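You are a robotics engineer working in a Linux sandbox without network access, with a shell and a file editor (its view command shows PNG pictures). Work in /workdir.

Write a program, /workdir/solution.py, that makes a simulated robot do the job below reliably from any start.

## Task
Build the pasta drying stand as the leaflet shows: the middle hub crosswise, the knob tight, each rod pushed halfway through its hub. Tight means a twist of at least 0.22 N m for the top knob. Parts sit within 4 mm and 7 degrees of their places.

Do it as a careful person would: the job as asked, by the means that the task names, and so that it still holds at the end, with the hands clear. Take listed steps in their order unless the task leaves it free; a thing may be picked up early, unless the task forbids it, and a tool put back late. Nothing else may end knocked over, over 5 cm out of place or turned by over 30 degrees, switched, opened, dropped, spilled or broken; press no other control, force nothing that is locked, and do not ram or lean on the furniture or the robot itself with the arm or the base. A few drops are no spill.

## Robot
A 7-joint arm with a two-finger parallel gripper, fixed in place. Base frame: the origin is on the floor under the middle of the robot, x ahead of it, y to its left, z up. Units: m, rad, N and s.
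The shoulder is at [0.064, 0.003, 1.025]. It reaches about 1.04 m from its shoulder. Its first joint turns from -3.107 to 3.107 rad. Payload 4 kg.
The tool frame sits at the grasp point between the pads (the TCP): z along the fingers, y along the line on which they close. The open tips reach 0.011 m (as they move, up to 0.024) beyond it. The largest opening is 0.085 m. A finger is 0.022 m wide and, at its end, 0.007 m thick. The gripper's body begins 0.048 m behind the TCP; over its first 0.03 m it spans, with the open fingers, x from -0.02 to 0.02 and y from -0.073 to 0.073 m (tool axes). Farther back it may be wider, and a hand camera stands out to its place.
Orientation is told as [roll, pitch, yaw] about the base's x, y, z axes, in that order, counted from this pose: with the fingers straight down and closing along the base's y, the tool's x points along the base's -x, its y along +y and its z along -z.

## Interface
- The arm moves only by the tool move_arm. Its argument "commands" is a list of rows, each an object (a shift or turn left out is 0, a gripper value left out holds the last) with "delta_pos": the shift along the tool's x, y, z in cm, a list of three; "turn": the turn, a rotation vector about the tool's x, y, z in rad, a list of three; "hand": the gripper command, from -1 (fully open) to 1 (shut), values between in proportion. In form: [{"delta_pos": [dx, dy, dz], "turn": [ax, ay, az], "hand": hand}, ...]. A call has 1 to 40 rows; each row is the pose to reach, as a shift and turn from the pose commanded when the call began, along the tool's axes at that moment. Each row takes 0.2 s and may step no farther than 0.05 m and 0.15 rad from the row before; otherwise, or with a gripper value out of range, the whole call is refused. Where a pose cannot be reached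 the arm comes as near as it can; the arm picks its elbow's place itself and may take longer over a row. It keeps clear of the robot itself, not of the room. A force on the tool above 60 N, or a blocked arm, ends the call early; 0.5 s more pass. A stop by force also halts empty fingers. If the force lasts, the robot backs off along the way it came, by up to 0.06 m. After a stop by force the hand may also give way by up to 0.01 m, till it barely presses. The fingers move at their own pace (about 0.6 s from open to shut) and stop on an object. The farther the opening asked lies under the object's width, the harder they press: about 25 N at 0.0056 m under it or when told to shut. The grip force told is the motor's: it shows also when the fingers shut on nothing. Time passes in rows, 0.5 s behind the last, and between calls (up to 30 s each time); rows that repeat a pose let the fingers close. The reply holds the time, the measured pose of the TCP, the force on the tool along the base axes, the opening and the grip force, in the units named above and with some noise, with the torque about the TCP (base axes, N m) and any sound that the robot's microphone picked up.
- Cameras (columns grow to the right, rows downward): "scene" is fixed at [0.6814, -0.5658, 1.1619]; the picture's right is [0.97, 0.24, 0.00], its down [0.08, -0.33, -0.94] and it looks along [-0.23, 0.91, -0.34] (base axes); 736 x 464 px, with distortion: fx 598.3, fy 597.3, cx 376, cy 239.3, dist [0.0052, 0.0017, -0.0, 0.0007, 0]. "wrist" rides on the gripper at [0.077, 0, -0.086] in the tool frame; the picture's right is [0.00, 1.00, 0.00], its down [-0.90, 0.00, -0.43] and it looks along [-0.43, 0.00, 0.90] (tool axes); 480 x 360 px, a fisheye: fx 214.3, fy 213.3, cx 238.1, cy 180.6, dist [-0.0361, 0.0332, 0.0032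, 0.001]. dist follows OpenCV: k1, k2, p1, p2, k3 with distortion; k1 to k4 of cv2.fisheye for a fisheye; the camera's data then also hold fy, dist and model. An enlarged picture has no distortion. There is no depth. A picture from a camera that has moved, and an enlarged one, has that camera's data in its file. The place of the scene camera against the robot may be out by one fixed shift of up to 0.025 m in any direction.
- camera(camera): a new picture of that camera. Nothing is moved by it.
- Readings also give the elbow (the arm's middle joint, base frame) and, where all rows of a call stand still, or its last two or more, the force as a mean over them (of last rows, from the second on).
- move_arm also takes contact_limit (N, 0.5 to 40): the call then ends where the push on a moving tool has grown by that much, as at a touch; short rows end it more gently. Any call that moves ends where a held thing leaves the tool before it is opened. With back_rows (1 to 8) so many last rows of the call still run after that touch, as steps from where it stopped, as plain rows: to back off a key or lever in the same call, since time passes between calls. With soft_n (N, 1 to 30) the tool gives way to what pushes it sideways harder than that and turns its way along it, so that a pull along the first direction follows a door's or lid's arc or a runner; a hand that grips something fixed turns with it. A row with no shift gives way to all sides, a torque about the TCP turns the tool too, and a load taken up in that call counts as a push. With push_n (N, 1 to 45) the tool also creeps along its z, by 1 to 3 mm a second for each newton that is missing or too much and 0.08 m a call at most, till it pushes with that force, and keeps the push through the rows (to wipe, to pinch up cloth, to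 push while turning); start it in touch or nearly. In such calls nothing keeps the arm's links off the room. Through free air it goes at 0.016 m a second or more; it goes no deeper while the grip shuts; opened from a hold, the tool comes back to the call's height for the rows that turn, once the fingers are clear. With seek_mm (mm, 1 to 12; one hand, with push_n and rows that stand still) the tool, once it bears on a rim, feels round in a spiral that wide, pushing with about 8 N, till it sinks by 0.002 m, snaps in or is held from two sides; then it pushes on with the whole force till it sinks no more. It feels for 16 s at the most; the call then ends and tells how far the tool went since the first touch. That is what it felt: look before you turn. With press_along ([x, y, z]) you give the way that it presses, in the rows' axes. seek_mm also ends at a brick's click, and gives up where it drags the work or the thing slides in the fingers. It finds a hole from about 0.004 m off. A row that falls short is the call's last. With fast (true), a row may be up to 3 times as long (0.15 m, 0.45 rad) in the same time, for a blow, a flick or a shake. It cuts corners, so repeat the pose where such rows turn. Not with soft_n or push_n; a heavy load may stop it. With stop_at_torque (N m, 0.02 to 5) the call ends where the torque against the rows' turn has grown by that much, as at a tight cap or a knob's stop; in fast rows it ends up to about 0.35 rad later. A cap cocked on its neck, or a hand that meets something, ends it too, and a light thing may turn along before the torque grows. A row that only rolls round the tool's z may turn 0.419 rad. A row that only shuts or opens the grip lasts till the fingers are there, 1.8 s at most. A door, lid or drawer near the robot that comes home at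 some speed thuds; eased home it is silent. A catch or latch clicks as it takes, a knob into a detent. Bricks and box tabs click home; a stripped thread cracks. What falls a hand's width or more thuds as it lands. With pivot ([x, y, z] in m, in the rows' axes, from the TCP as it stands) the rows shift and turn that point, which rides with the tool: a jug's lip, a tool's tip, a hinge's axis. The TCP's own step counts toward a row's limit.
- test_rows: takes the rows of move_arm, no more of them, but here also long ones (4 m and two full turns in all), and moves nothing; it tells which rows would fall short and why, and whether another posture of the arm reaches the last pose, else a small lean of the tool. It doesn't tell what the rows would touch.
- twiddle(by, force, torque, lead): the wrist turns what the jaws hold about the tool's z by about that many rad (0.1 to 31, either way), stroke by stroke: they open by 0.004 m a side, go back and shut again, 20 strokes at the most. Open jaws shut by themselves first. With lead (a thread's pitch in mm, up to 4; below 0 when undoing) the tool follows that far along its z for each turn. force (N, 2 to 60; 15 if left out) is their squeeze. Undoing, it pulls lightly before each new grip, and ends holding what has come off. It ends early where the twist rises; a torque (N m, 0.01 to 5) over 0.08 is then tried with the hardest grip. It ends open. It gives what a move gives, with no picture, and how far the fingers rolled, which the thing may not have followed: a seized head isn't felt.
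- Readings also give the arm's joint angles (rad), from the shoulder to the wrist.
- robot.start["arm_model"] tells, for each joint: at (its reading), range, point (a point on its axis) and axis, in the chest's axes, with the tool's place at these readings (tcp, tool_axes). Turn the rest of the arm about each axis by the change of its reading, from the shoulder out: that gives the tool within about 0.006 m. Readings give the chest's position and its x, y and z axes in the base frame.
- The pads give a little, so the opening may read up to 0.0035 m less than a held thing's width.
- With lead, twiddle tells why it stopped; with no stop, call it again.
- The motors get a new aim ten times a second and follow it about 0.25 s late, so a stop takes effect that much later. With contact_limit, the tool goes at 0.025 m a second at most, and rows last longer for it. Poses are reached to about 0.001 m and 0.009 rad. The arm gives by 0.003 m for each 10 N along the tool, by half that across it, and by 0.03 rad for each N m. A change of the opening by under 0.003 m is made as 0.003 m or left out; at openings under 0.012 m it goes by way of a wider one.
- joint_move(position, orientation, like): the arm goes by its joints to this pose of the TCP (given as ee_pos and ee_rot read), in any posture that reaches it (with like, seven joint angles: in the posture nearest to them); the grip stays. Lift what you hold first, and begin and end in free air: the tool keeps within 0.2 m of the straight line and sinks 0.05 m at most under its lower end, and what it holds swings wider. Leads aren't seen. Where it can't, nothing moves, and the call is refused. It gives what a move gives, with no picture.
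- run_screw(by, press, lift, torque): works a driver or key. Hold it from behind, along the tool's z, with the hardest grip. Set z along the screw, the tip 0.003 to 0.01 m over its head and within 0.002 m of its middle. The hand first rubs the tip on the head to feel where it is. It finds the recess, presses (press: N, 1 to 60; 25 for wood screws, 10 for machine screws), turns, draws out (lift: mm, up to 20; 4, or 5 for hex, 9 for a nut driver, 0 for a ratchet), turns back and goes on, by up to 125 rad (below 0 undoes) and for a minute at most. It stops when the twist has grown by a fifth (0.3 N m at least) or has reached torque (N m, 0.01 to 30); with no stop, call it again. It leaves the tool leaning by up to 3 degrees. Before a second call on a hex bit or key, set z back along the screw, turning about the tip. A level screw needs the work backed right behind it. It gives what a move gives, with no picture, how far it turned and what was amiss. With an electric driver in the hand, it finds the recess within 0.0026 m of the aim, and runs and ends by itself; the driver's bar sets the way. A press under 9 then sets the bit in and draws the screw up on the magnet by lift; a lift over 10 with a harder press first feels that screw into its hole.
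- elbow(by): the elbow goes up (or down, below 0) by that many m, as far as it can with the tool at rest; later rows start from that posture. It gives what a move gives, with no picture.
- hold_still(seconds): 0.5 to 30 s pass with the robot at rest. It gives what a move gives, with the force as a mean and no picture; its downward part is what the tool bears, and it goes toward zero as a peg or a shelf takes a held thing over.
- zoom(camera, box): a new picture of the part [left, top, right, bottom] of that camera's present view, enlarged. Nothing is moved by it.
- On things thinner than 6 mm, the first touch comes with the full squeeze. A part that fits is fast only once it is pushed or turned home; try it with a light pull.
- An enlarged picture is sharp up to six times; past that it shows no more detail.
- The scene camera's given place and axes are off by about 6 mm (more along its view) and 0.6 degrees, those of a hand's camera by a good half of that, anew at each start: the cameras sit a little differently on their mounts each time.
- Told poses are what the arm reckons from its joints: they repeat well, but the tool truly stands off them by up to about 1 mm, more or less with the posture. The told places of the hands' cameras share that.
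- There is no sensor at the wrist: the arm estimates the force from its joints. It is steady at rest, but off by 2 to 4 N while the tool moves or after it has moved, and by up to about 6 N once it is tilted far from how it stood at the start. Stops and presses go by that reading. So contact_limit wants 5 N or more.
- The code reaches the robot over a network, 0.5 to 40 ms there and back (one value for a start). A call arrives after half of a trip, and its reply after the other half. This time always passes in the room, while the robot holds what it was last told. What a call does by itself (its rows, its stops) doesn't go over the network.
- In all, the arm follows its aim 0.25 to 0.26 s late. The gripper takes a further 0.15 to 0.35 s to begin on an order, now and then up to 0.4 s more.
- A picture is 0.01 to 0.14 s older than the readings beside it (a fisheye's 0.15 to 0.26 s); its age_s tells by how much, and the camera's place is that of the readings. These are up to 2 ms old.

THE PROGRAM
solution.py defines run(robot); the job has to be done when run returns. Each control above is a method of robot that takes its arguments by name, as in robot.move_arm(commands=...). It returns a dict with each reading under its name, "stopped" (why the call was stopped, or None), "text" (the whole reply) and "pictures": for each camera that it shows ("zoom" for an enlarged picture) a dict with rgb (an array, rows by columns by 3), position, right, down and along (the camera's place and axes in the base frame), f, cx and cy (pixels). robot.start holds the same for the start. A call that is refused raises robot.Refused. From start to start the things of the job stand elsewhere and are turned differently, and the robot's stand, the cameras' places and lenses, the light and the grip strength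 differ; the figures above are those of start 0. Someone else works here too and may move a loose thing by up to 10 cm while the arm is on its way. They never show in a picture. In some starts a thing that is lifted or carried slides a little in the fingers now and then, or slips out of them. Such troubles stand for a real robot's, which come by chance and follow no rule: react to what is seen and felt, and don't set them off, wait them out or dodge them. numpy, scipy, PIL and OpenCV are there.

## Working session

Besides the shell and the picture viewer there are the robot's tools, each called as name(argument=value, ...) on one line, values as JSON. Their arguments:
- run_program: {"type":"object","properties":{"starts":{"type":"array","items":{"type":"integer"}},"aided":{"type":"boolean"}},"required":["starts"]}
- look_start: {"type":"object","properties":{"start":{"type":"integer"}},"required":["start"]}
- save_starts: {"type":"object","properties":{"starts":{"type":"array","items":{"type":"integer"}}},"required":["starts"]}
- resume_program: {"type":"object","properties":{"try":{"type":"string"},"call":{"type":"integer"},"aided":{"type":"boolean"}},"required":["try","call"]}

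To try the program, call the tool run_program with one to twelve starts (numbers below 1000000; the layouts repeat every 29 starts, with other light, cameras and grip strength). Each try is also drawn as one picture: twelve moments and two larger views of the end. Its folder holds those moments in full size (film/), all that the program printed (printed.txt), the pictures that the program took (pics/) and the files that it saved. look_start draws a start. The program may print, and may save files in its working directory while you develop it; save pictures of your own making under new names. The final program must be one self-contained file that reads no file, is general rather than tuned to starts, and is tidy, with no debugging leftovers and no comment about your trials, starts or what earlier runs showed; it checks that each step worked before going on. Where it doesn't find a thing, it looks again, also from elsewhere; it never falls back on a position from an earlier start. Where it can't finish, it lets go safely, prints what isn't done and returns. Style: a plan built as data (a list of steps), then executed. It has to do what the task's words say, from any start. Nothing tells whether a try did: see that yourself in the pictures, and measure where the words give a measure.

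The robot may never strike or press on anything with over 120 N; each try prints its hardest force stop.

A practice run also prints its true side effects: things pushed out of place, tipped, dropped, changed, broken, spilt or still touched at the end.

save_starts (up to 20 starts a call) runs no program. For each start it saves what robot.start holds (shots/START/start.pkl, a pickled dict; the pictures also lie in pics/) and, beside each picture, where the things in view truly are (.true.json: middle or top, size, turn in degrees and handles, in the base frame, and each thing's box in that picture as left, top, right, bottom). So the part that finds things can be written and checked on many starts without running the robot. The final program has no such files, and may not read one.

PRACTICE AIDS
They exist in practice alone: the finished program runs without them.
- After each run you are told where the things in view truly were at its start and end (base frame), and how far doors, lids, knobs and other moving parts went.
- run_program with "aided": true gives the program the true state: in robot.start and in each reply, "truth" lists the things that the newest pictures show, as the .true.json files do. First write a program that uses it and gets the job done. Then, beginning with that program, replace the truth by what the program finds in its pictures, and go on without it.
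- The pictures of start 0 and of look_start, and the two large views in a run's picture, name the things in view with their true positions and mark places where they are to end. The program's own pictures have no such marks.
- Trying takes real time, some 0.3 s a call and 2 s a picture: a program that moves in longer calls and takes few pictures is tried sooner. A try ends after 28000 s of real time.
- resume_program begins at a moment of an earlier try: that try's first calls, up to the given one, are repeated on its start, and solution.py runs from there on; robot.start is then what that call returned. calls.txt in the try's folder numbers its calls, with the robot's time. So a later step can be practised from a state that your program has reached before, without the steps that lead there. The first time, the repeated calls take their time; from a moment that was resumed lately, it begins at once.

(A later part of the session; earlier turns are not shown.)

```bash
cd /workdir && ls src dev runs | head -100 && wc -l src/* && cat build.sh && cat src/a_head.py src/b_geom.py src/c_shapes.py src/d_arm.py
```

```text
dev:
collect1.py
data.py
dbg.py
fake.py
kin.py
lib.py
rec.py
trace.py

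runs:
003_start0
004_start0
005_start0
006_start0
007_start2
007_start5
007_start6
008_start2
009_start2
010_start2
011_start6
012_start29
012_start30
012_start32
012_start33
012_start35
012_start36
012_start37
012_start42
012_start48
012_start51
012_start55
012_start56
013_start60
013_start63
014_start63
015_start63
016_start63
017_start63
018_start100
018_start114
018_start87
018_start88
018_start90
018_start91
018_start92
018_start95
019_start114
020_start114

src:
a_head.py
b_geom.py
c_shapes.py
d_arm.py
e_vision.py
f_find.py
g_room.py
h_scout.py
i_hand.py
j_job.py
   16 src/a_head.py
   87 src/b_geom.py
  168 src/c_shapes.py
  112 src/d_arm.py
  190 src/e_vision.py
  163 src/f_find.py
  222 src/g_room.py
  232 src/h_scout.py
  166 src/i_hand.py
  349 src/j_job.py
 1705 total
#!/bin/bash
# ./build.sh [dev] [extra python]
cd /workdir; cat src/[a-z]_*.py > solution.py
if [ "$1" = dev ]; then
  echo "_TRACED = 'find_stand_again scan search calibrate look_again measure_end measure_hold measure_stand set_down is_seated knob_gap start_rod stroke push_rod is_centred release fetch'.split()" >> solution.py
  cat dev/trace.py >> solution.py; echo "$2" >> solution.py
fi
python3 -m py_compile solution.py && wc -l solution.py
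"""Builds the pasta drying stand as its leaflet shows.

PLAN lists the steps, and Job carries them out. Every thing is found in the hand camera's
pictures by fitting its outline, and every step is checked before the next one begins.

A tool pose is [x, y, z, heading, roll, lean]: the hand's camera side faces the heading, and a
positive lean tips the fingers that way. Frames are 4 x 4 matrices. Units: m, rad, N.
"""
import itertools
from collections import namedtuple
from functools import partial

import cv2
import numpy as np
from scipy.spatial.transform import Rotation


# ---------------------------------------------------------------- geometry

X, Y, Z = np.eye(3)
QUARTER = np.pi / 2
FINGERS_DOWN = np.diag([1.0, -1.0, -1.0])
READING_ZERO = np.diag([-1.0, 1.0, -1.0])


def frame(position=(0, 0, 0), turn=(0, 0, 0)):
    """The frame at a position; turn is a rotation vector or a matrix."""
    result = np.eye(4)
    result[:3, :3] = turn if np.ndim(turn) == 2 else Rotation.from_rotvec(turn).as_matrix()
    result[:3, 3] = position
    return result


def inverse(place):
    return frame(-place[:3, :3].T @ place[:3, 3], place[:3, :3].T)


def placed(place, points):
    return np.asarray(points) @ place[:3, :3].T + place[:3, 3]


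def nudged(place, change, axes):
    """A place, shifted along the axes and turned about them at its own origin."""
    turn = Rotation.from_rotvec(axes @ change[3:]).as_matrix()
    return frame(place[:3, 3] + axes @ change[:3], turn @ place[:3, :3])


def turn_of(place):
    return Rotation.from_matrix(place[:3, :3]).as_rotvec()


def norm(vectors):
    return np.linalg.norm(vectors, axis=-1)


def unit(vectors):
    return vectors / np.maximum(norm(vectors), 1e-12)[..., None]


def wrap(angle, period=2 * np.pi):
    return (angle + period / 2) % period - period / 2


def toward(heading):
    return np.array([np.cos(heading), np.sin(heading), 0.0])


def heading_of(vector):
    return np.arctan2(vector[1], vector[0])


def tool_frame(poses):
    """The frame of one tool pose, or the frames of many."""
    poses = np.asarray(poses, float)
    frames = np.tile(np.eye(4), poses.shape[:-1] + (1, 1))
    turns = Rotation.from_euler("ZXY", poses[..., 3:] * [1, 1, -1])
    frames[..., :3, :3] = turns.as_matrix() @ FINGERS_DOWN
    frames[..., :3, 3] = poses[..., :3]
    return frames


def tool_pose(place):
    angles = Rotation.from_matrix(place[:3, :3] @ FINGERS_DOWN).as_euler("ZXY")
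    return np.r_[place[:3, 3], angles * [1, 1, -1]]


def shifted(pose, shift):
    return pose + np.r_[shift, 0, 0, 0]


def backed(pose, distance):
    """The pose, drawn back along its fingers."""
    return shifted(pose, -distance * tool_frame(pose)[:3, 2])


def along_path(poses, step, turn=0.12):
    """Poses along straight legs, no farther apart than step (m) and turn (rad)."""
    result = [poses[0]]
    for begin, end in zip(poses, poses[1:]):
        count = max(norm(end[:3] - begin[:3]) / step, np.abs(end[3:] - begin[3:]).sum() / turn)
        result.extend(np.linspace(begin, end, int(count) + 2)[1:])
    return np.array(result)


# ---------------------------------------------------------------- shapes

def circle(radius, z=0.0, count=48):
    angles = np.linspace(0, 2 * np.pi, count, endpoint=False)
    radius = radius / np.cos(np.pi / count) ** 0.5
    return np.c_[radius * np.cos(angles), radius * np.sin(angles), np.full(count, z)]


def square(side, z):
    return np.array([[1, 1, 0], [-1, 1, 0], [-1, -1, 0], [1, -1, 0]]) * side / 2 + z * Z


def both_faces(loop, normal):
    """A mark on one face, and its mirror image on the opposite face."""
    return [(loop, normal), (loop * (1 - 2 * np.abs(normal)), -normal)]


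def creases(size):
    """The edges of a block, each as a mark on two faces."""
    half, marks = np.array(size) / 2 - 0.0002, []
    for one, other in itertools.combinations([X, Y, Z, -X, -Y, -Z], 2):
        if one @ other == 0:
            ends = one + other + np.outer([-0.9, 0.9], np.cross(one, other))
            marks.append((ends * half, np.array([one, other])))
    return marks


class Solid:
    """The convex hull of points, grown by a fillet. Marks are loops drawn on its faces."""

    def __init__(self, points, fillet=0.0, marks=(), colour=None, is_round=False):
        self.points, self.fillet, self.marks = np.array(points, float), fillet, marks
        self.colour, self.is_round = colour, is_round
        low, high = self.points.min(0), self.points.max(0)
        self.middle, self.half = (low + high) / 2, (high - low) / 2

    def distance(self, points):
        """The signed distance from its bounding box, or cylinder if it is round."""
        offset = np.abs(points - self.middle)
        if self.is_round:
            beyond = np.stack([norm(offset[..., :2]), offset[..., 2]], -1) - self.half[1:]
        else:
            beyond = offset - self.half
        return norm(np.maximum(beyond, 0)) + np.minimum(beyond.max(-1), 0) - self.fillet

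    def rim(self, eye):
        """The loop of points that bounds it as seen from the eye."""
        rays = self.points - eye
        axis = unit(unit(rays).mean(0))
        right = unit(np.cross(axis, np.eye(3)[np.argmin(np.abs(axis))]))
        flat = rays @ np.c_[right, np.cross(axis, right)] / np.maximum(rays @ axis, 1e-3)[:, None]
        return self.points[cv2.convexHull(flat.astype(np.float32), returnPoints=False)[:, 0]]

    def hides(self, points, eye, margin):
        rim = self.rim(eye)
        outward = unit(np.cross(np.roll(rim, -1, 0) - rim, rim - eye))
        sight = unit(points - eye)
        inside = (sight @ outward.T).max(1) * norm(self.middle - eye) < self.fillet + margin
        return inside & (self.distance(points - 1e-4 * sight) < self.distance(points))


def block(size, middle=(0, 0, 0), fillet=0.0, **looks):
    corners = np.array(list(itertools.product((-1, 1), repeat=3)))
    return Solid(corners * (np.array(size) / 2 - fillet) + middle, fillet, **looks)


def turned(profile, **looks):
    """A solid about the z axis, from pairs of height and radius."""
    return Solid(np.vstack([circle(radius, z) for z, radius in profile]), is_round=True, **looks)


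class Thing:
    """One of the SHAPES at a place."""

    def __init__(self, kind, place):
        self.kind, self.place, self.solids = kind, place, SHAPES[kind]

    @property
    def position(self):
        return self.place[:3, 3]

    @property
    def axis(self):
        return self.place[:3, 2]

    @property
    def corners(self):
        return placed(self.place, np.vstack([solid.points for solid in self.solids]))

    def moved(self, shift=(0, 0, 0), turn=(0, 0, 0)):
        """A copy, shifted and turned about its own origin."""
        return Thing(self.kind, nudged(self.place, np.r_[shift, turn], np.eye(3)))

    def spins(self):
        """Copies at all headings within a quarter turn."""
        return [self.moved(turn=yaw * Z) for yaw in np.arange(6) * QUARTER / 6]

    def distance(self, points):
        local = placed(inverse(self.place), points)
        return np.min([solid.distance(local) for solid in self.solids], axis=0)

    def hides(self, points, eye, margin=0.001):
        local = inverse(self.place)
        return np.any([solid.hides(placed(local, points), placed(local, eye), margin)
                       for solid in self.solids], axis=0)


SIZE = {"collar": np.array([0.026, 0.026, 0.036]), "hub": np.array([0.066, 0.040, 0.028]),
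        "knob": np.array([0.038, 0.038, 0.034]), "rod": np.array([0.010, 0.010, 0.280])}
BOARD = np.array([0.78, 0.31, 0.012])
BORE = 0.015
RACK_HEIGHT = 0.019
DISC_TOP, SOCKET_TOP, POST_TOP, STUD_TOP = 0.019, 0.070, 0.261, 0.276
HOLE_OFFSET = 0.020
ROD_HOLES = [mark for x in (-HOLE_OFFSET, HOLE_OFFSET) for mark in both_faces(
    circle(0.0057)[:, [0, 2, 1]] + [x, SIZE["hub"][1] / 2, 0], Y)]
SHAPES = {
    "foot": [turned([(0.002, 0.080), (DISC_TOP, 0.080)], colour="pale"),
             turned([(0.020, 0.0298), (0.024, 0.0298), (SOCKET_TOP, 0.016)]),
             block((0.014, 0.014, POST_TOP - SOCKET_TOP), (0, 0, (POST_TOP + SOCKET_TOP) / 2),
                   0.0007, marks=[(square(0.0138, POST_TOP), Z)]),
             turned([(POST_TOP, 0.0039), (STUD_TOP - 0.001, 0.0039), (STUD_TOP, 0.0032)])],
    "board": [block(BOARD, (0, 0, -BOARD[2] / 2), colour="dark")],
    "table": [block((3, 3, 0.1), (0, 0, -0.05 - BOARD[2]))],
    "rails": [block((0.022, 0.05, 0.016), (0.009, 0, z)) for z in (-0.085, 0.085)],
    "robot": [turned([(-0.3, 0.075), (0.06, 0.075)])],
    "leaflet": [block((0.42, 0.002, 0.297), (0, 0, 0.1485), colour="pale")],
    "collar": [block(SIZE["collar"], fillet=0.0007, colour="pale",
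                     marks=both_faces(square(BORE, SIZE["collar"][2] / 2), Z) + creases(SIZE["collar"]))],
    "hub": [block(SIZE["hub"], fillet=0.0007, colour="red",
                  marks=both_faces(square(BORE, SIZE["hub"][2] / 2), Z) + ROD_HOLES + creases(SIZE["hub"]))],
    "knob": [turned([(-0.010, 0.012), (-0.005, 0.0188), (0.009, 0.0188), (0.012, 0.0168),
                     (0.015, 0.011), (0.017, 0.005)], colour="red"),
             turned([(-0.017, 0.012), (-0.010, 0.012)], colour="red")],
    "rod": [turned([(-0.14, 0.003), (-0.136, 0.005), (0.136, 0.005), (0.14, 0.003)])],
}


def hand_balls(width):
    """Balls that fill the hand at an opening: middles in the tool frame, and radii."""
    tip = 0.024 - 0.057 * (1 - np.sqrt(1 - (width / 0.114 - 0.09) ** 2))
    face = width / 2
    finger = [(x, face + 0.0035, tip - back, 0.0036)
              for x in (-0.008, 0, 0.008) for back in (0.003, 0.009, 0.015)]
    knuckle, joint = np.array([face + 0.0235, tip - 0.051]), np.array([0.058, -0.063 - 0.28 * width])
    for x in (-0.005, 0.005):
        finger += [(x, face + 0.0065, tip - back, 0.0066) for back in (0.024, 0.034)]
        finger += [(2 * x, face + 0.012, tip - 0.044, 0.009)]
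        finger += [(x, *at, 0.009) for at in np.linspace(knuckle, joint, 4)]
    palm = [(x, y, z, 0.013) for x in (-0.009, 0.009) for y in (0, 0.018, 0.036)
            for z in (-0.061, -0.08)]
    box = [(-0.047, 0.008, z, 0.013) for z in (-0.085, -0.103)]
    cameras = [(0.081, 0.004, -0.096, 0.021), (0.055, 0.004, -0.115, 0.018)]
    cameras += [(0.072, y, -0.148, 0.018) for y in (0.01, 0.032)]
    half = np.array(finger + palm + box + cameras)
    wrist = [(0, 0, z, 0.041 if z > -0.14 else 0.05) for z in np.linspace(-0.115, -0.31, 7)]
    balls = np.r_[half, half * [1, -1, 1, 1], wrist]
    return balls[:, :3], balls[:, 3]


def part_balls(kind):
    """Balls that fill a part: middles in its own frame, and radii."""
    radius = min(SIZE[kind].min() / 2, 0.007)
    spans = [np.linspace(-half, half, int(np.ceil(half / radius)) + 1) for half in SIZE[kind] / 2 - radius]
    middles = np.array(list(itertools.product(*spans)))
    return middles, np.full(len(middles), radius)


# ---------------------------------------------------------------- the arm

class Arm:
    """Moves the tool along poses and keeps the newest readings."""

    def __init__(self, robot):
        self.robot = robot
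        start, model = robot.start, robot.start["arm_model"]
        points = np.array(model["point"]) + start["chest position"]
        self.shoulder = np.r_[points[0, :2], points[1, 2]]
        self.upper, self.fore = norm(points[3] - points[1]), norm(points[5] - points[3])
        self.hand = norm(np.add(model["tcp"], start["chest position"]) - points[5])
        self.read(start)

    def read(self, reply):
        turn = Rotation.from_euler("xyz", reply["ee_rot"]).as_matrix() @ READING_ZERO
        self.place = frame(reply["ee_pos"], turn)
        self.width = reply["grip_width"]
        self.joints = np.array(reply["joint angles"])
        self.drift = abs(self.joints[2])
        self.pose = tool_pose(self.place)
        wound = self.azimuth(self.pose) + self.joints[6]
        self.pose[3] = wound + wrap(self.pose[3] - wound)
        self.stopped, self.at_rest = reply["stopped"], False
        return reply

    def azimuth(self, position):
        return heading_of(position[:2] - self.shoulder[:2])

    def unwound(self, pose):
        """The same pose, its heading within half a turn of the way that the arm points."""
        azimuth = self.azimuth(pose)
        return np.r_[pose[:3], azimuth + wrap(pose[3] - azimuth), pose[4:]]

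    def posture(self, frames):
        """Joint angles, elbows and wrists for tool frames, with the elbow on top."""
        wrist = frames[:, :3, 3] - self.hand * frames[:, :3, 2]
        span = wrist - self.shoulder
        azimuth = np.arctan2(span[:, 1], span[:, 0])
        cosine = (norm(span) ** 2 - self.upper ** 2 - self.fore ** 2) / (2 * self.upper * self.fore)
        bend = np.arccos(np.clip(cosine, -1, 1))
        rise = np.arctan2(norm(span[:, :2]), span[:, 2]) - np.arctan2(
            self.fore * np.sin(bend), self.upper + self.fore * np.cos(bend))
        forearm = Rotation.from_euler("ZY", np.c_[azimuth, rise + bend]).as_matrix()
        rest = forearm.transpose(0, 2, 1) @ frames[:, :3, :3]
        joints = np.c_[azimuth, rise, 0 * rise, bend, -np.arctan2(rest[:, 1, 2], rest[:, 0, 2]),
                       np.arccos(np.clip(rest[:, 2, 2], -1, 1)),
                       wrap(np.pi - np.arctan2(rest[:, 2, 1], -rest[:, 2, 0]))]
        elbow = self.shoulder + self.upper * Rotation.from_euler("ZY", joints[:, :2]).apply(Z)
        return joints, elbow, wrist

    def ease(self, poses):
        """How far (rad) the joints stay inside their comfortable ranges; below 0 is outside."""
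        joints, _, wrist = self.posture(tool_frame(np.atleast_2d(poses)))
        return np.min([joints[:, 3] - 0.2, 2.45 - joints[:, 3], 2 * (joints[:, 5] - 0.18),
                       1.97 - joints[:, 5], 2.5 - np.abs(joints[:, 6]),
                       4 * (norm((wrist - self.shoulder)[:, :2]) - 0.1)], axis=0)

    def rows(self, frames, **options):
        """Passes through tool frames; tells whether the arm got through without a stop."""
        for first in range(0, len(frames), 40):
            origin = inverse(self.place if first == 0 else frames[first - 1])
            steps = [origin @ place for place in frames[first:first + 40]]
            commands = [{"delta_pos": (100 * step[:3, 3]).tolist(), "turn": turn_of(step).tolist()}
                        for step in steps]
            self.read(self.robot.move_arm(commands=commands, **options))
            if self.stopped:
                return False
        return True

    def follow(self, poses, step=0.04, **options):
        """Goes along straight legs from here, slowing down at the end."""
        path = along_path([self.pose, *poses], step)
        path = np.r_[path[1:-1], [0.4 * path[-2] + 0.6 * path[-1], path[-1]]]
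        return self.rows(tool_frame(path), **options)

    def shift(self, vector, step=0.04, **options):
        return self.follow([shifted(self.pose, vector)], step, **options)

    def aim(self, point, target):
        """Shifts the tool till a point that rides with it lies on a target."""
        for gain in (1, 0.7, 0.7, 0.5):
            miss = target - placed(self.place, point)
            if norm(miss) > 0.0004:
                self.shift(gain * miss)

    def effort(self, pose):
        """A measure of how far away a pose is."""
        return 2 * norm(pose[:3] - self.pose[:3]) + 0.15 * np.abs(pose[3:] - self.pose[3:]).sum()

    def pose_of(self, place):
        return self.unwound(tool_pose(place))

    def open_to(self, width):
        """Sets the opening; 0 shuts the fingers with their full force."""
        hand = float(np.clip(1 - 2 * width / 0.085, -1, 1))
        self.read(self.robot.move_arm(commands=[{"hand": hand}]))

    def rest(self):
        if not self.at_rest:
            self.read(self.robot.hold_still(seconds=0.5))
            self.at_rest = True

    def swing(self, pose):
        """Goes by the joints to a pose, into the posture with the elbow on top."""
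        place = tool_frame(pose)
        angles = Rotation.from_matrix(place[:3, :3] @ READING_ZERO).as_euler("xyz")
        like = self.posture(place[None])[0][0]
        self.read(self.robot.joint_move(position=pose[:3].tolist(), orientation=angles.tolist(),
                                        like=like.tolist()))
```

```bash
cd /workdir && cat src/e_vision.py src/f_find.py
```

```text
# ---------------------------------------------------------------- fitting shapes to pictures

class Lens:
    """Maps points in a camera's own frame to pixels, and pixels back to rays."""

    def __init__(self, picture):
        self.size = np.array(picture["rgb"].shape[1::-1])
        self.focal = np.array([picture["f"], picture.get("fy", picture["f"])])
        self.centre = np.array([picture["cx"], picture["cy"]])
        self.angles = np.linspace(0, 1.45, 2000)
        self.radii = np.tan(self.angles)
        if picture.get("model") == "fisheye":
            self.radii = self.angles * np.polyval([*picture["dist"][::-1], 1], self.angles ** 2)

    def pixels(self, points):
        angle = np.arctan2(norm(points[..., :2]), points[..., 2])
        radius = np.interp(angle, self.angles, self.radii)
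        return unit(points[..., :2]) * radius[..., None] * self.focal + self.centre

    def rays(self, pixels):
        flat = (pixels - self.centre) / self.focal
        angle = np.interp(norm(flat), self.radii, self.angles)[..., None]
        return np.concatenate([unit(flat) * np.sin(angle), np.cos(angle)], -1)


def sample(image, pixels):
    """The image's values at a two-dimensional array of pixels."""
    return cv2.remap(image, pixels.astype(np.float32), None, cv2.INTER_LINEAR,
                     borderMode=cv2.BORDER_REPLICATE)


def blur(image, sigma):
    return cv2.GaussianBlur(image, (0, 0), sigma)


class View:
    """A picture of the hand camera, with the tool's place and opening when it was taken."""

    def __init__(self, picture, tool, mount, width):
        self.lens, self.tool, self.mount, self.width = Lens(picture), tool, mount, width
        self.rgb = blur(picture["rgb"].astype(np.float32), 0.7)
        red, green, blue = np.log(blur(self.rgb, 0.7) + 8).transpose(2, 0, 1)
        self.tints = {"red": red - green - 0.6 * np.abs(green - blue),
                      "pale": 1.3 * green + 0.5 * blue - 1.5 * red, "light": green, "dark": -green}

    @property
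    def place(self):
        return self.tool @ self.mount

    @property
    def eye(self):
        return self.place[:3, 3]

    def pixels(self, points):
        return self.lens.pixels(placed(inverse(self.place), points))

    def on_level(self, pixels, height):
        """The points at a height that these pixels show."""
        rays = self.lens.rays(pixels) @ self.place[:3, :3].T
        return self.eye + rays * (height - self.eye[2]) / np.minimum(rays[..., 2:], -0.05)

    def shows(self, points, others=()):
        """Which points lie in the picture, and behind neither the hand nor other things."""
        pixels = self.pixels(points)
        seen = ((pixels > 2) & (pixels < self.lens.size - 3)).all(-1)
        seen &= (placed(inverse(self.place), points)[:, 2] > 0.35 * norm(points - self.eye))
        middles, radii = hand_balls(self.width)
        ahead = norm(middles - self.mount[:3, 3]) > 0.045
        middles, radii = placed(self.tool, middles[ahead]) - self.eye, radii[ahead]
        depth = np.clip(unit(points - self.eye) @ middles.T, 0, norm(points - self.eye)[:, None])
        reached = unit(points - self.eye) @ middles.T
        miss = norm(middles) ** 2 - 2 * depth * reached + depth ** 2
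        seen &= (miss > (radii + 0.001) ** 2).all(1)
        for other in others:
            seen &= ~other.hides(points, self.eye)
        return seen


def trace(loop, eye, spacing):
    """Evenly spaced points on a loop as the eye sees it, and its normals there."""
    ends = np.roll(loop, -1, 0)
    lengths = norm(np.cross(ends - loop, unit(loop + ends - 2 * eye))) / norm((loop + ends) / 2 - eye)
    marks = np.r_[0, np.cumsum(lengths)]
    at = np.arange(spacing / 2, marks[-1 if len(loop) > 2 else 1], spacing)
    leg = np.searchsorted(marks, at) - 1
    share = ((at - marks[leg]) / lengths[leg])[:, None]
    points = loop[leg] + share * (ends - loop)[leg]
    return points, unit(np.cross((ends - loop)[leg], points - eye))


class Outline:
    """Points on the edges of a thing that a view should show. Marks count less than rims."""

    def __init__(self, thing, view, others=(), spacing=5):
        eye = placed(inverse(thing.place), view.eye)
        points, normals, colours, worths = [], [], [], []
        for solid in thing.solids:
            loops = [(solid.rim(eye), solid.fillet, solid.colour, 1.0)]
            loops += [(loop, 0, None, 0.5) for loop, faces in solid.marks
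                      if np.min(faces @ unit(eye - loop[0])) > 0.25]
            for loop, fillet, colour, worth in loops:
                at, normal = trace(loop, eye, spacing / view.lens.focal[0])
                free = np.ones(len(at), bool)
                for other in thing.solids:
                    if other is not solid:
                        free &= ~other.hides(at, eye, 0.0005)
                points.append((at + fillet * normal)[free])
                normals.append(normal[free])
                colours += [colour] * free.sum()
                worths += [worth] * free.sum()
        points, normals = np.vstack(points), np.vstack(normals)
        seen = view.shows(placed(thing.place, points), others)
        self.view, self.points, self.worths = view, points[seen], np.array(worths)[seen]
        self.colours = np.array(colours, object)[seen]
        self.scale = view.lens.focal[0] / np.median(norm(self.points - eye)) if seen.any() else 0
        self.pixels = view.pixels(placed(thing.place, self.points))
        beside = view.pixels(placed(thing.place, self.points + 1e-4 * normals[seen]))
        self.normals = unit(beside - self.pixels)

    def match(self, reach):
        """Finds the likeliest edge across each point, within reach (pixels)."""
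        steps = np.arange(-int(2 * reach) - 3, int(2 * reach) + 4)
        across = self.pixels[:, None] + steps[:, None] * self.normals[:, None]
        aside = (self.normals @ [[0, 1.5], [-1.5, 0]])[:, None]
        strips = [sample(self.view.rgb, across + side * aside) for side in (-1, 0, 1)]
        colours = np.mean(strips, axis=0)
        strength = np.maximum(norm(np.gradient(colours, axis=1)) - norm(strips[2] - strips[0]) / 3, 0)
        appeal = np.sqrt(strength) * np.exp(-0.5 * (steps / reach) ** 2)
        for colour in set(self.colours) - {None}:
            mine = self.colours == colour
            tint = sample(self.view.tints[colour], across[mine])
            drop = np.roll(tint, 2, 1) - np.roll(tint, -2, 1)
            appeal[mine] *= np.clip(drop / 0.2, 0.25, 1)
        peaks = (strength >= np.roll(strength, 1, 1)) & (strength > np.roll(strength, -1, 1))
        best = 2 + np.argmax((appeal * peaks)[:, 2:-2], axis=1)
        before, top, after = (strength[np.arange(len(best)), best + step] for step in (-1, 0, 1))
        shift = np.clip(0.5 * (before - after) / np.minimum(before - 2 * top + after, -1e-6), -1, 1)
        self.offsets = steps[best] + shift
        self.weights = self.worths * np.clip((top - 1.5) / 4, 0, 1)
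        return self

    def misses(self, place, mount):
        pixels = self.view.lens.pixels(placed(inverse(self.view.tool @ mount) @ place, self.points))
        return np.sum((pixels - self.pixels) * self.normals, axis=1) - self.offsets


def fit(thing, views, spread, others=(), axes=np.eye(3), reach=0.004, mount_spread=np.zeros(6)):
    """Moves a thing till its outline lies on the edges in the views; tells how much of it does.

    spread tells how far it may shift along the axes and turn about them. With mount_spread,
    the camera's place on the hand is adjusted too.
    """
    spread = np.r_[spread, mount_spread]
    free = np.flatnonzero(spread)
    first, mount, change = thing.place, views[0].mount, np.zeros(12)

    def places(change):
        return nudged(first, change[:6], axes), nudged(mount, change[6:], np.eye(3))

    for narrowing in (1, 0.7, 0.5, 0.3, 0.15, 0.08, 0, 0):
        outlines = [Outline(thing, view, others) for view in views]
        outlines = [outline for outline in outlines if len(outline.points) > 10]
        if not outlines:
            return 0.0
        windows = []
        for outline in outlines:
            least = max(2, 0.0005 * outline.scale)
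            window = np.clip(narrowing * reach * outline.scale, least, 40)
            windows.append(np.full(len(outline.match(window).points), window))
        trust = np.concatenate([outline.weights for outline in outlines])

        def misses(change):
            return np.concatenate([outline.misses(*places(change)) for outline in outlines])

        miss = misses(change)
        slopes = np.transpose([(misses(change + 1e-3 * spread * np.eye(12)[i]) - miss) / 1e-3
                               for i in free])
        step, tolerance = np.zeros(len(free)), np.concatenate(windows) / 2
        for _ in range(6):
            weights = trust / (1 + ((miss + slopes @ step) / tolerance) ** 2) ** 2 / (10 * tolerance ** 2)
            step = np.linalg.solve(slopes.T * weights @ slopes + np.eye(len(free)),
                                   -slopes.T * weights @ miss - change[free] / spread[free])
        change[free] += step * spread[free]
        thing.place, new_mount = places(change)
        for view in views:
            view.mount = new_mount
    agreement = trust * np.exp(-0.5 * (misses(change) / (1.5 * tolerance)) ** 2)
    return float(agreement.sum() / max(sum(outline.worths.sum() for outline in outlines), 40))


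# ---------------------------------------------------------------- searching pictures

def edge_field(image, sigma):
    """The image's slope, scaled so that every clear edge has nearly unit length."""
    slope = np.stack(np.gradient(blur(image, sigma))[::-1], -1)
    return slope / (norm(slope) + 0.06 / sigma)[..., None]


def grid(span, step, axes=(X, Y)):
    """Shifts on a square grid along two axes."""
    steps = np.arange(-round(span / step), round(span / step) + 1) * step
    return np.array(list(itertools.product(steps, steps))) @ axes


def likeliest(guesses, view, shifts, others=(), count=3):
    """The few guesses that match the view best, each moved by its best shift."""
    step = norm(shifts[1] - shifts[0]) * view.lens.focal[0] / norm(guesses[0].position - view.eye)
    sigma = max(1.0, 0.6 * step)
    fields, ranked = {}, []
    for guess in guesses:
        colour = guess.solids[0].colour
        outline = Outline(guess, view, others, spacing=max(5, 2 * sigma))
        mine = outline.colours == colour
        if mine.sum() < 12:
            continue
        if colour not in fields:
            fields[colour] = edge_field(view.tints[colour], sigma)
        pixels = view.pixels(placed(guess.place, outline.points[mine]) + shifts[:, None])
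        inward = -np.sum(sample(fields[colour], pixels) * outline.normals[mine], axis=-1)
        inward *= ((pixels > 0) & (pixels < view.lens.size)).all(-1)
        scores = np.mean(np.maximum(inward, 0) ** 3, axis=1)
        ranked.append((scores.max(), guess.moved(shifts[scores.argmax()])))
    return [thing for _, thing in sorted(ranked, key=lambda pair: -pair[0])[:count]]


def best_fit(guesses, view, spread, others=(), **options):
    """Fits every guess; gives the best one and its score."""
    scores = [fit(guess, [view], spread, others, **options) for guess in guesses]
    return (guesses[int(np.argmax(scores))], max(scores)) if guesses else (None, 0.0)


class Map:
    """What a view shows of one level, as seen from straight above."""

    def __init__(self, view, height, cell, others=()):
        steps = np.arange(-1.2, 1.2, cell / (view.eye[2] - height)) * (view.eye[2] - height)
        x, y = np.meshgrid(steps + view.eye[0], steps + view.eye[1])
        self.points = np.dstack([x, y, np.full_like(x, height)])
        beyond = view.eye + 1.5 * (self.points[1::3, 1::3] - view.eye)
        seen = view.shows(beyond.reshape(-1, 3), others).reshape(beyond.shape[:2])
        seen = cv2.resize(seen.astype(np.float32), x.shape, interpolation=cv2.INTER_NEAREST)
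        self.seen = cv2.erode(seen, np.ones((5, 5), np.uint8))
        pixels = view.pixels(self.points)
        self.tints = {name: sample(tint, pixels) for name, tint in view.tints.items()}


def peaks(scores, apart, least):
    """The indices of the local maxima above least, the highest first."""
    highest = cv2.dilate(scores, np.ones((2 * apart + 1,) * 2, np.uint8))
    found = np.argwhere((scores >= highest) & (scores > least))
    return [tuple(at) for at in sorted(found, key=lambda at: -scores[tuple(at)])]


def spot_feet(view):
    """Guesses at the foot: pale discs, whose size tells how far below they are."""
    depth, cell = 0.5, 0.003
    above = Map(view, view.eye[2] - depth, cell)
    field = edge_field(above.tints["pale"], 1.2) * above.seen[..., None]
    radii, scores = np.arange(16, 45), []
    for radius in radii:
        offsets = np.dstack(np.meshgrid(*[np.arange(-radius - 1, radius + 2)] * 2))
        ring = np.maximum(1 - np.abs(norm(offsets) - radius), 0)
        kernel = -unit(offsets) * (ring / ring.sum())[..., None]
        scores.append(sum(cv2.filter2D(field[..., i], -1, kernel[..., i]) for i in (0, 1)))
    guesses = []
    for at in peaks(np.max(scores, axis=0), 10, 0.4)[:3]:
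        scale = SHAPES["foot"][0].half[0] / (cell * radii[np.argmax(scores, axis=0)[at]])
        guesses.append(Thing("foot", frame(view.eye + scale * (above.points[at] - view.eye) - DISC_TOP * Z)))
    return guesses


def spot_leaflet(view, foot):
    """The leaflet that stands near the foot and faces the camera, and its score."""
    guesses = [Thing("leaflet", frame(foot.position + 0.25 * toward(heading) - 0.0065 * Z,
                                      (heading - QUARTER) * Z) @ frame(turn=-0.523 * X))
               for heading in np.arange(0, 2 * np.pi, 0.1)]
    guesses = [guess for guess in guesses if guess.place[:3, 1] @ (view.eye - guess.position) < 0]
    return best_fit(likeliest(guesses, view, grid(0.24, 0.012), [foot]), view,
                    [0.03, 0.03, 0.002, 0, 0, 0.1], [foot], reach=0.02)


def spot_board(view, foot, others):
    """The board that the foot stands on, and its score."""
    guesses = [Thing("board", frame(foot.position + along * toward(heading), heading * Z))
               for heading in np.arange(0, np.pi, 0.05) for along in (-0.2, 0, 0.2)]
    return best_fit(likeliest(guesses, view, grid(0.12, 0.012), others), view,
                    [0.03, 0.03, 0, 0, 0, 0.1], others, reach=0.02)


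def spot_blobs(view, colour, height, others):
    """Places where something of a part's size stands out by its colour, the clearest first."""
    above = Map(view, height, 0.003, others)
    tint = above.tints[colour] + (0.6 * above.tints["light"] if colour == "pale" else 0)
    level = blur(tint * above.seen, 2.5) / (blur(above.seen, 2.5) + 1e-3)
    ring = [np.roll(np.where(above.seen, level, np.nan), at, (0, 1))
            for at in np.round(circle(13, count=12)[:, :2]).astype(int)]
    ring = np.sort(ring, axis=0)
    rank = (0.7 * np.isfinite(ring).sum(0)).astype(int)
    scores = np.nan_to_num(level - np.take_along_axis(ring, rank[None], 0)[0]) * above.seen
    return [above.points[at] for at in peaks(blur(scores.astype(np.float32), 1.5), 5, 0.1)]


def resting(kind, position, height):
    """Every way in which a part can rest at a position on a top of that height."""
    ways = {"collar": [(0 * X, QUARTER), (QUARTER * X, np.pi)],
            "hub": [(0 * X, np.pi), (QUARTER * X, np.pi), (QUARTER * Y, np.pi)],
            "knob": [(0 * X, 0.1), (np.pi * X, 0.1), (QUARTER * X, 2 * np.pi)]}[kind]
    for tip, period in ways:
        lift = np.abs(frame(turn=tip)[2, :3]) @ SIZE[kind] / 2
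        for heading in np.arange(0, period, np.pi / 16):
            yield Thing(kind, frame([*position[:2], height + lift], heading * Z) @ frame(turn=tip))


def identify(view, kinds, position, heights, others):
    """The part that rests near a position on one of these heights, and its score."""
    guesses = []
    for height in heights:
        seen_at = view.on_level(view.pixels(position), height + 0.022)
        guesses += likeliest([guess for kind in kinds for guess in resting(kind, seen_at, height)],
                             view, grid(0.03, 0.003), others)
    part, score = best_fit(guesses, view, [0.005, 0.005, 0.002, 0, 0, 0.15], others)
    if 0.3 < score < 0.8:
        leaning = [guess.moved(0.005 * Z, 0.3 * toward(heading))
                   for guess in guesses for heading in np.arange(4) * QUARTER]
        other, better = best_fit(leaning, view, [0.01, 0.01, 0.01, 0.3, 0.3, 0.3], others, reach=0.006)
        if better > max(0.8, score + 0.1):
            part, score = other, better
    return part, score if part and view.shows(part.corners, others).mean() > 0.55 else 0.0


def spot_rods(view, height, others):
    """Guesses at rods: light stripes of a rod's size, the clearest first."""
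    cell = 0.002
    above = Map(view, height, cell, others)
    size, length = above.seen.shape, round(SIZE["rod"][2] / cell)
    along = np.r_[np.full(10, -1.0), np.ones(length + 1), np.full(10, -1.0)][None] / length
    angles, scores = np.arange(0, 180, 1.5), []
    for angle in angles:
        turn = cv2.getRotationMatrix2D((size[0] / 2, size[1] / 2), angle, 1)
        light = cv2.blur(cv2.warpAffine(above.tints["light"], turn, size), (3, 3))
        ridge = light - np.maximum(np.roll(light, 4, 0), np.roll(light, -4, 0))
        ridge = ridge / (np.abs(ridge) + 0.1) * cv2.warpAffine(above.seen, turn, size)
        stripe = cv2.filter2D(np.maximum(ridge, 0), -1, along, borderType=cv2.BORDER_CONSTANT)
        scores.append(cv2.warpAffine(stripe, turn, size, flags=cv2.WARP_INVERSE_MAP | cv2.INTER_LINEAR))
    guesses, best = [], np.argmax(scores, axis=0)
    for at in peaks(np.max(scores, axis=0), 4, 0.15):
        place = frame(above.points[at], np.radians(angles[best[at]]) * Z) @ frame(turn=QUARTER * Y)
        if all(other.distance(placed(place, np.outer([-0.07, 0, 0.07], Z))).mean() > 0.008
               for other in guesses):
            guesses.append(Thing("rod", place))
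    return guesses
```

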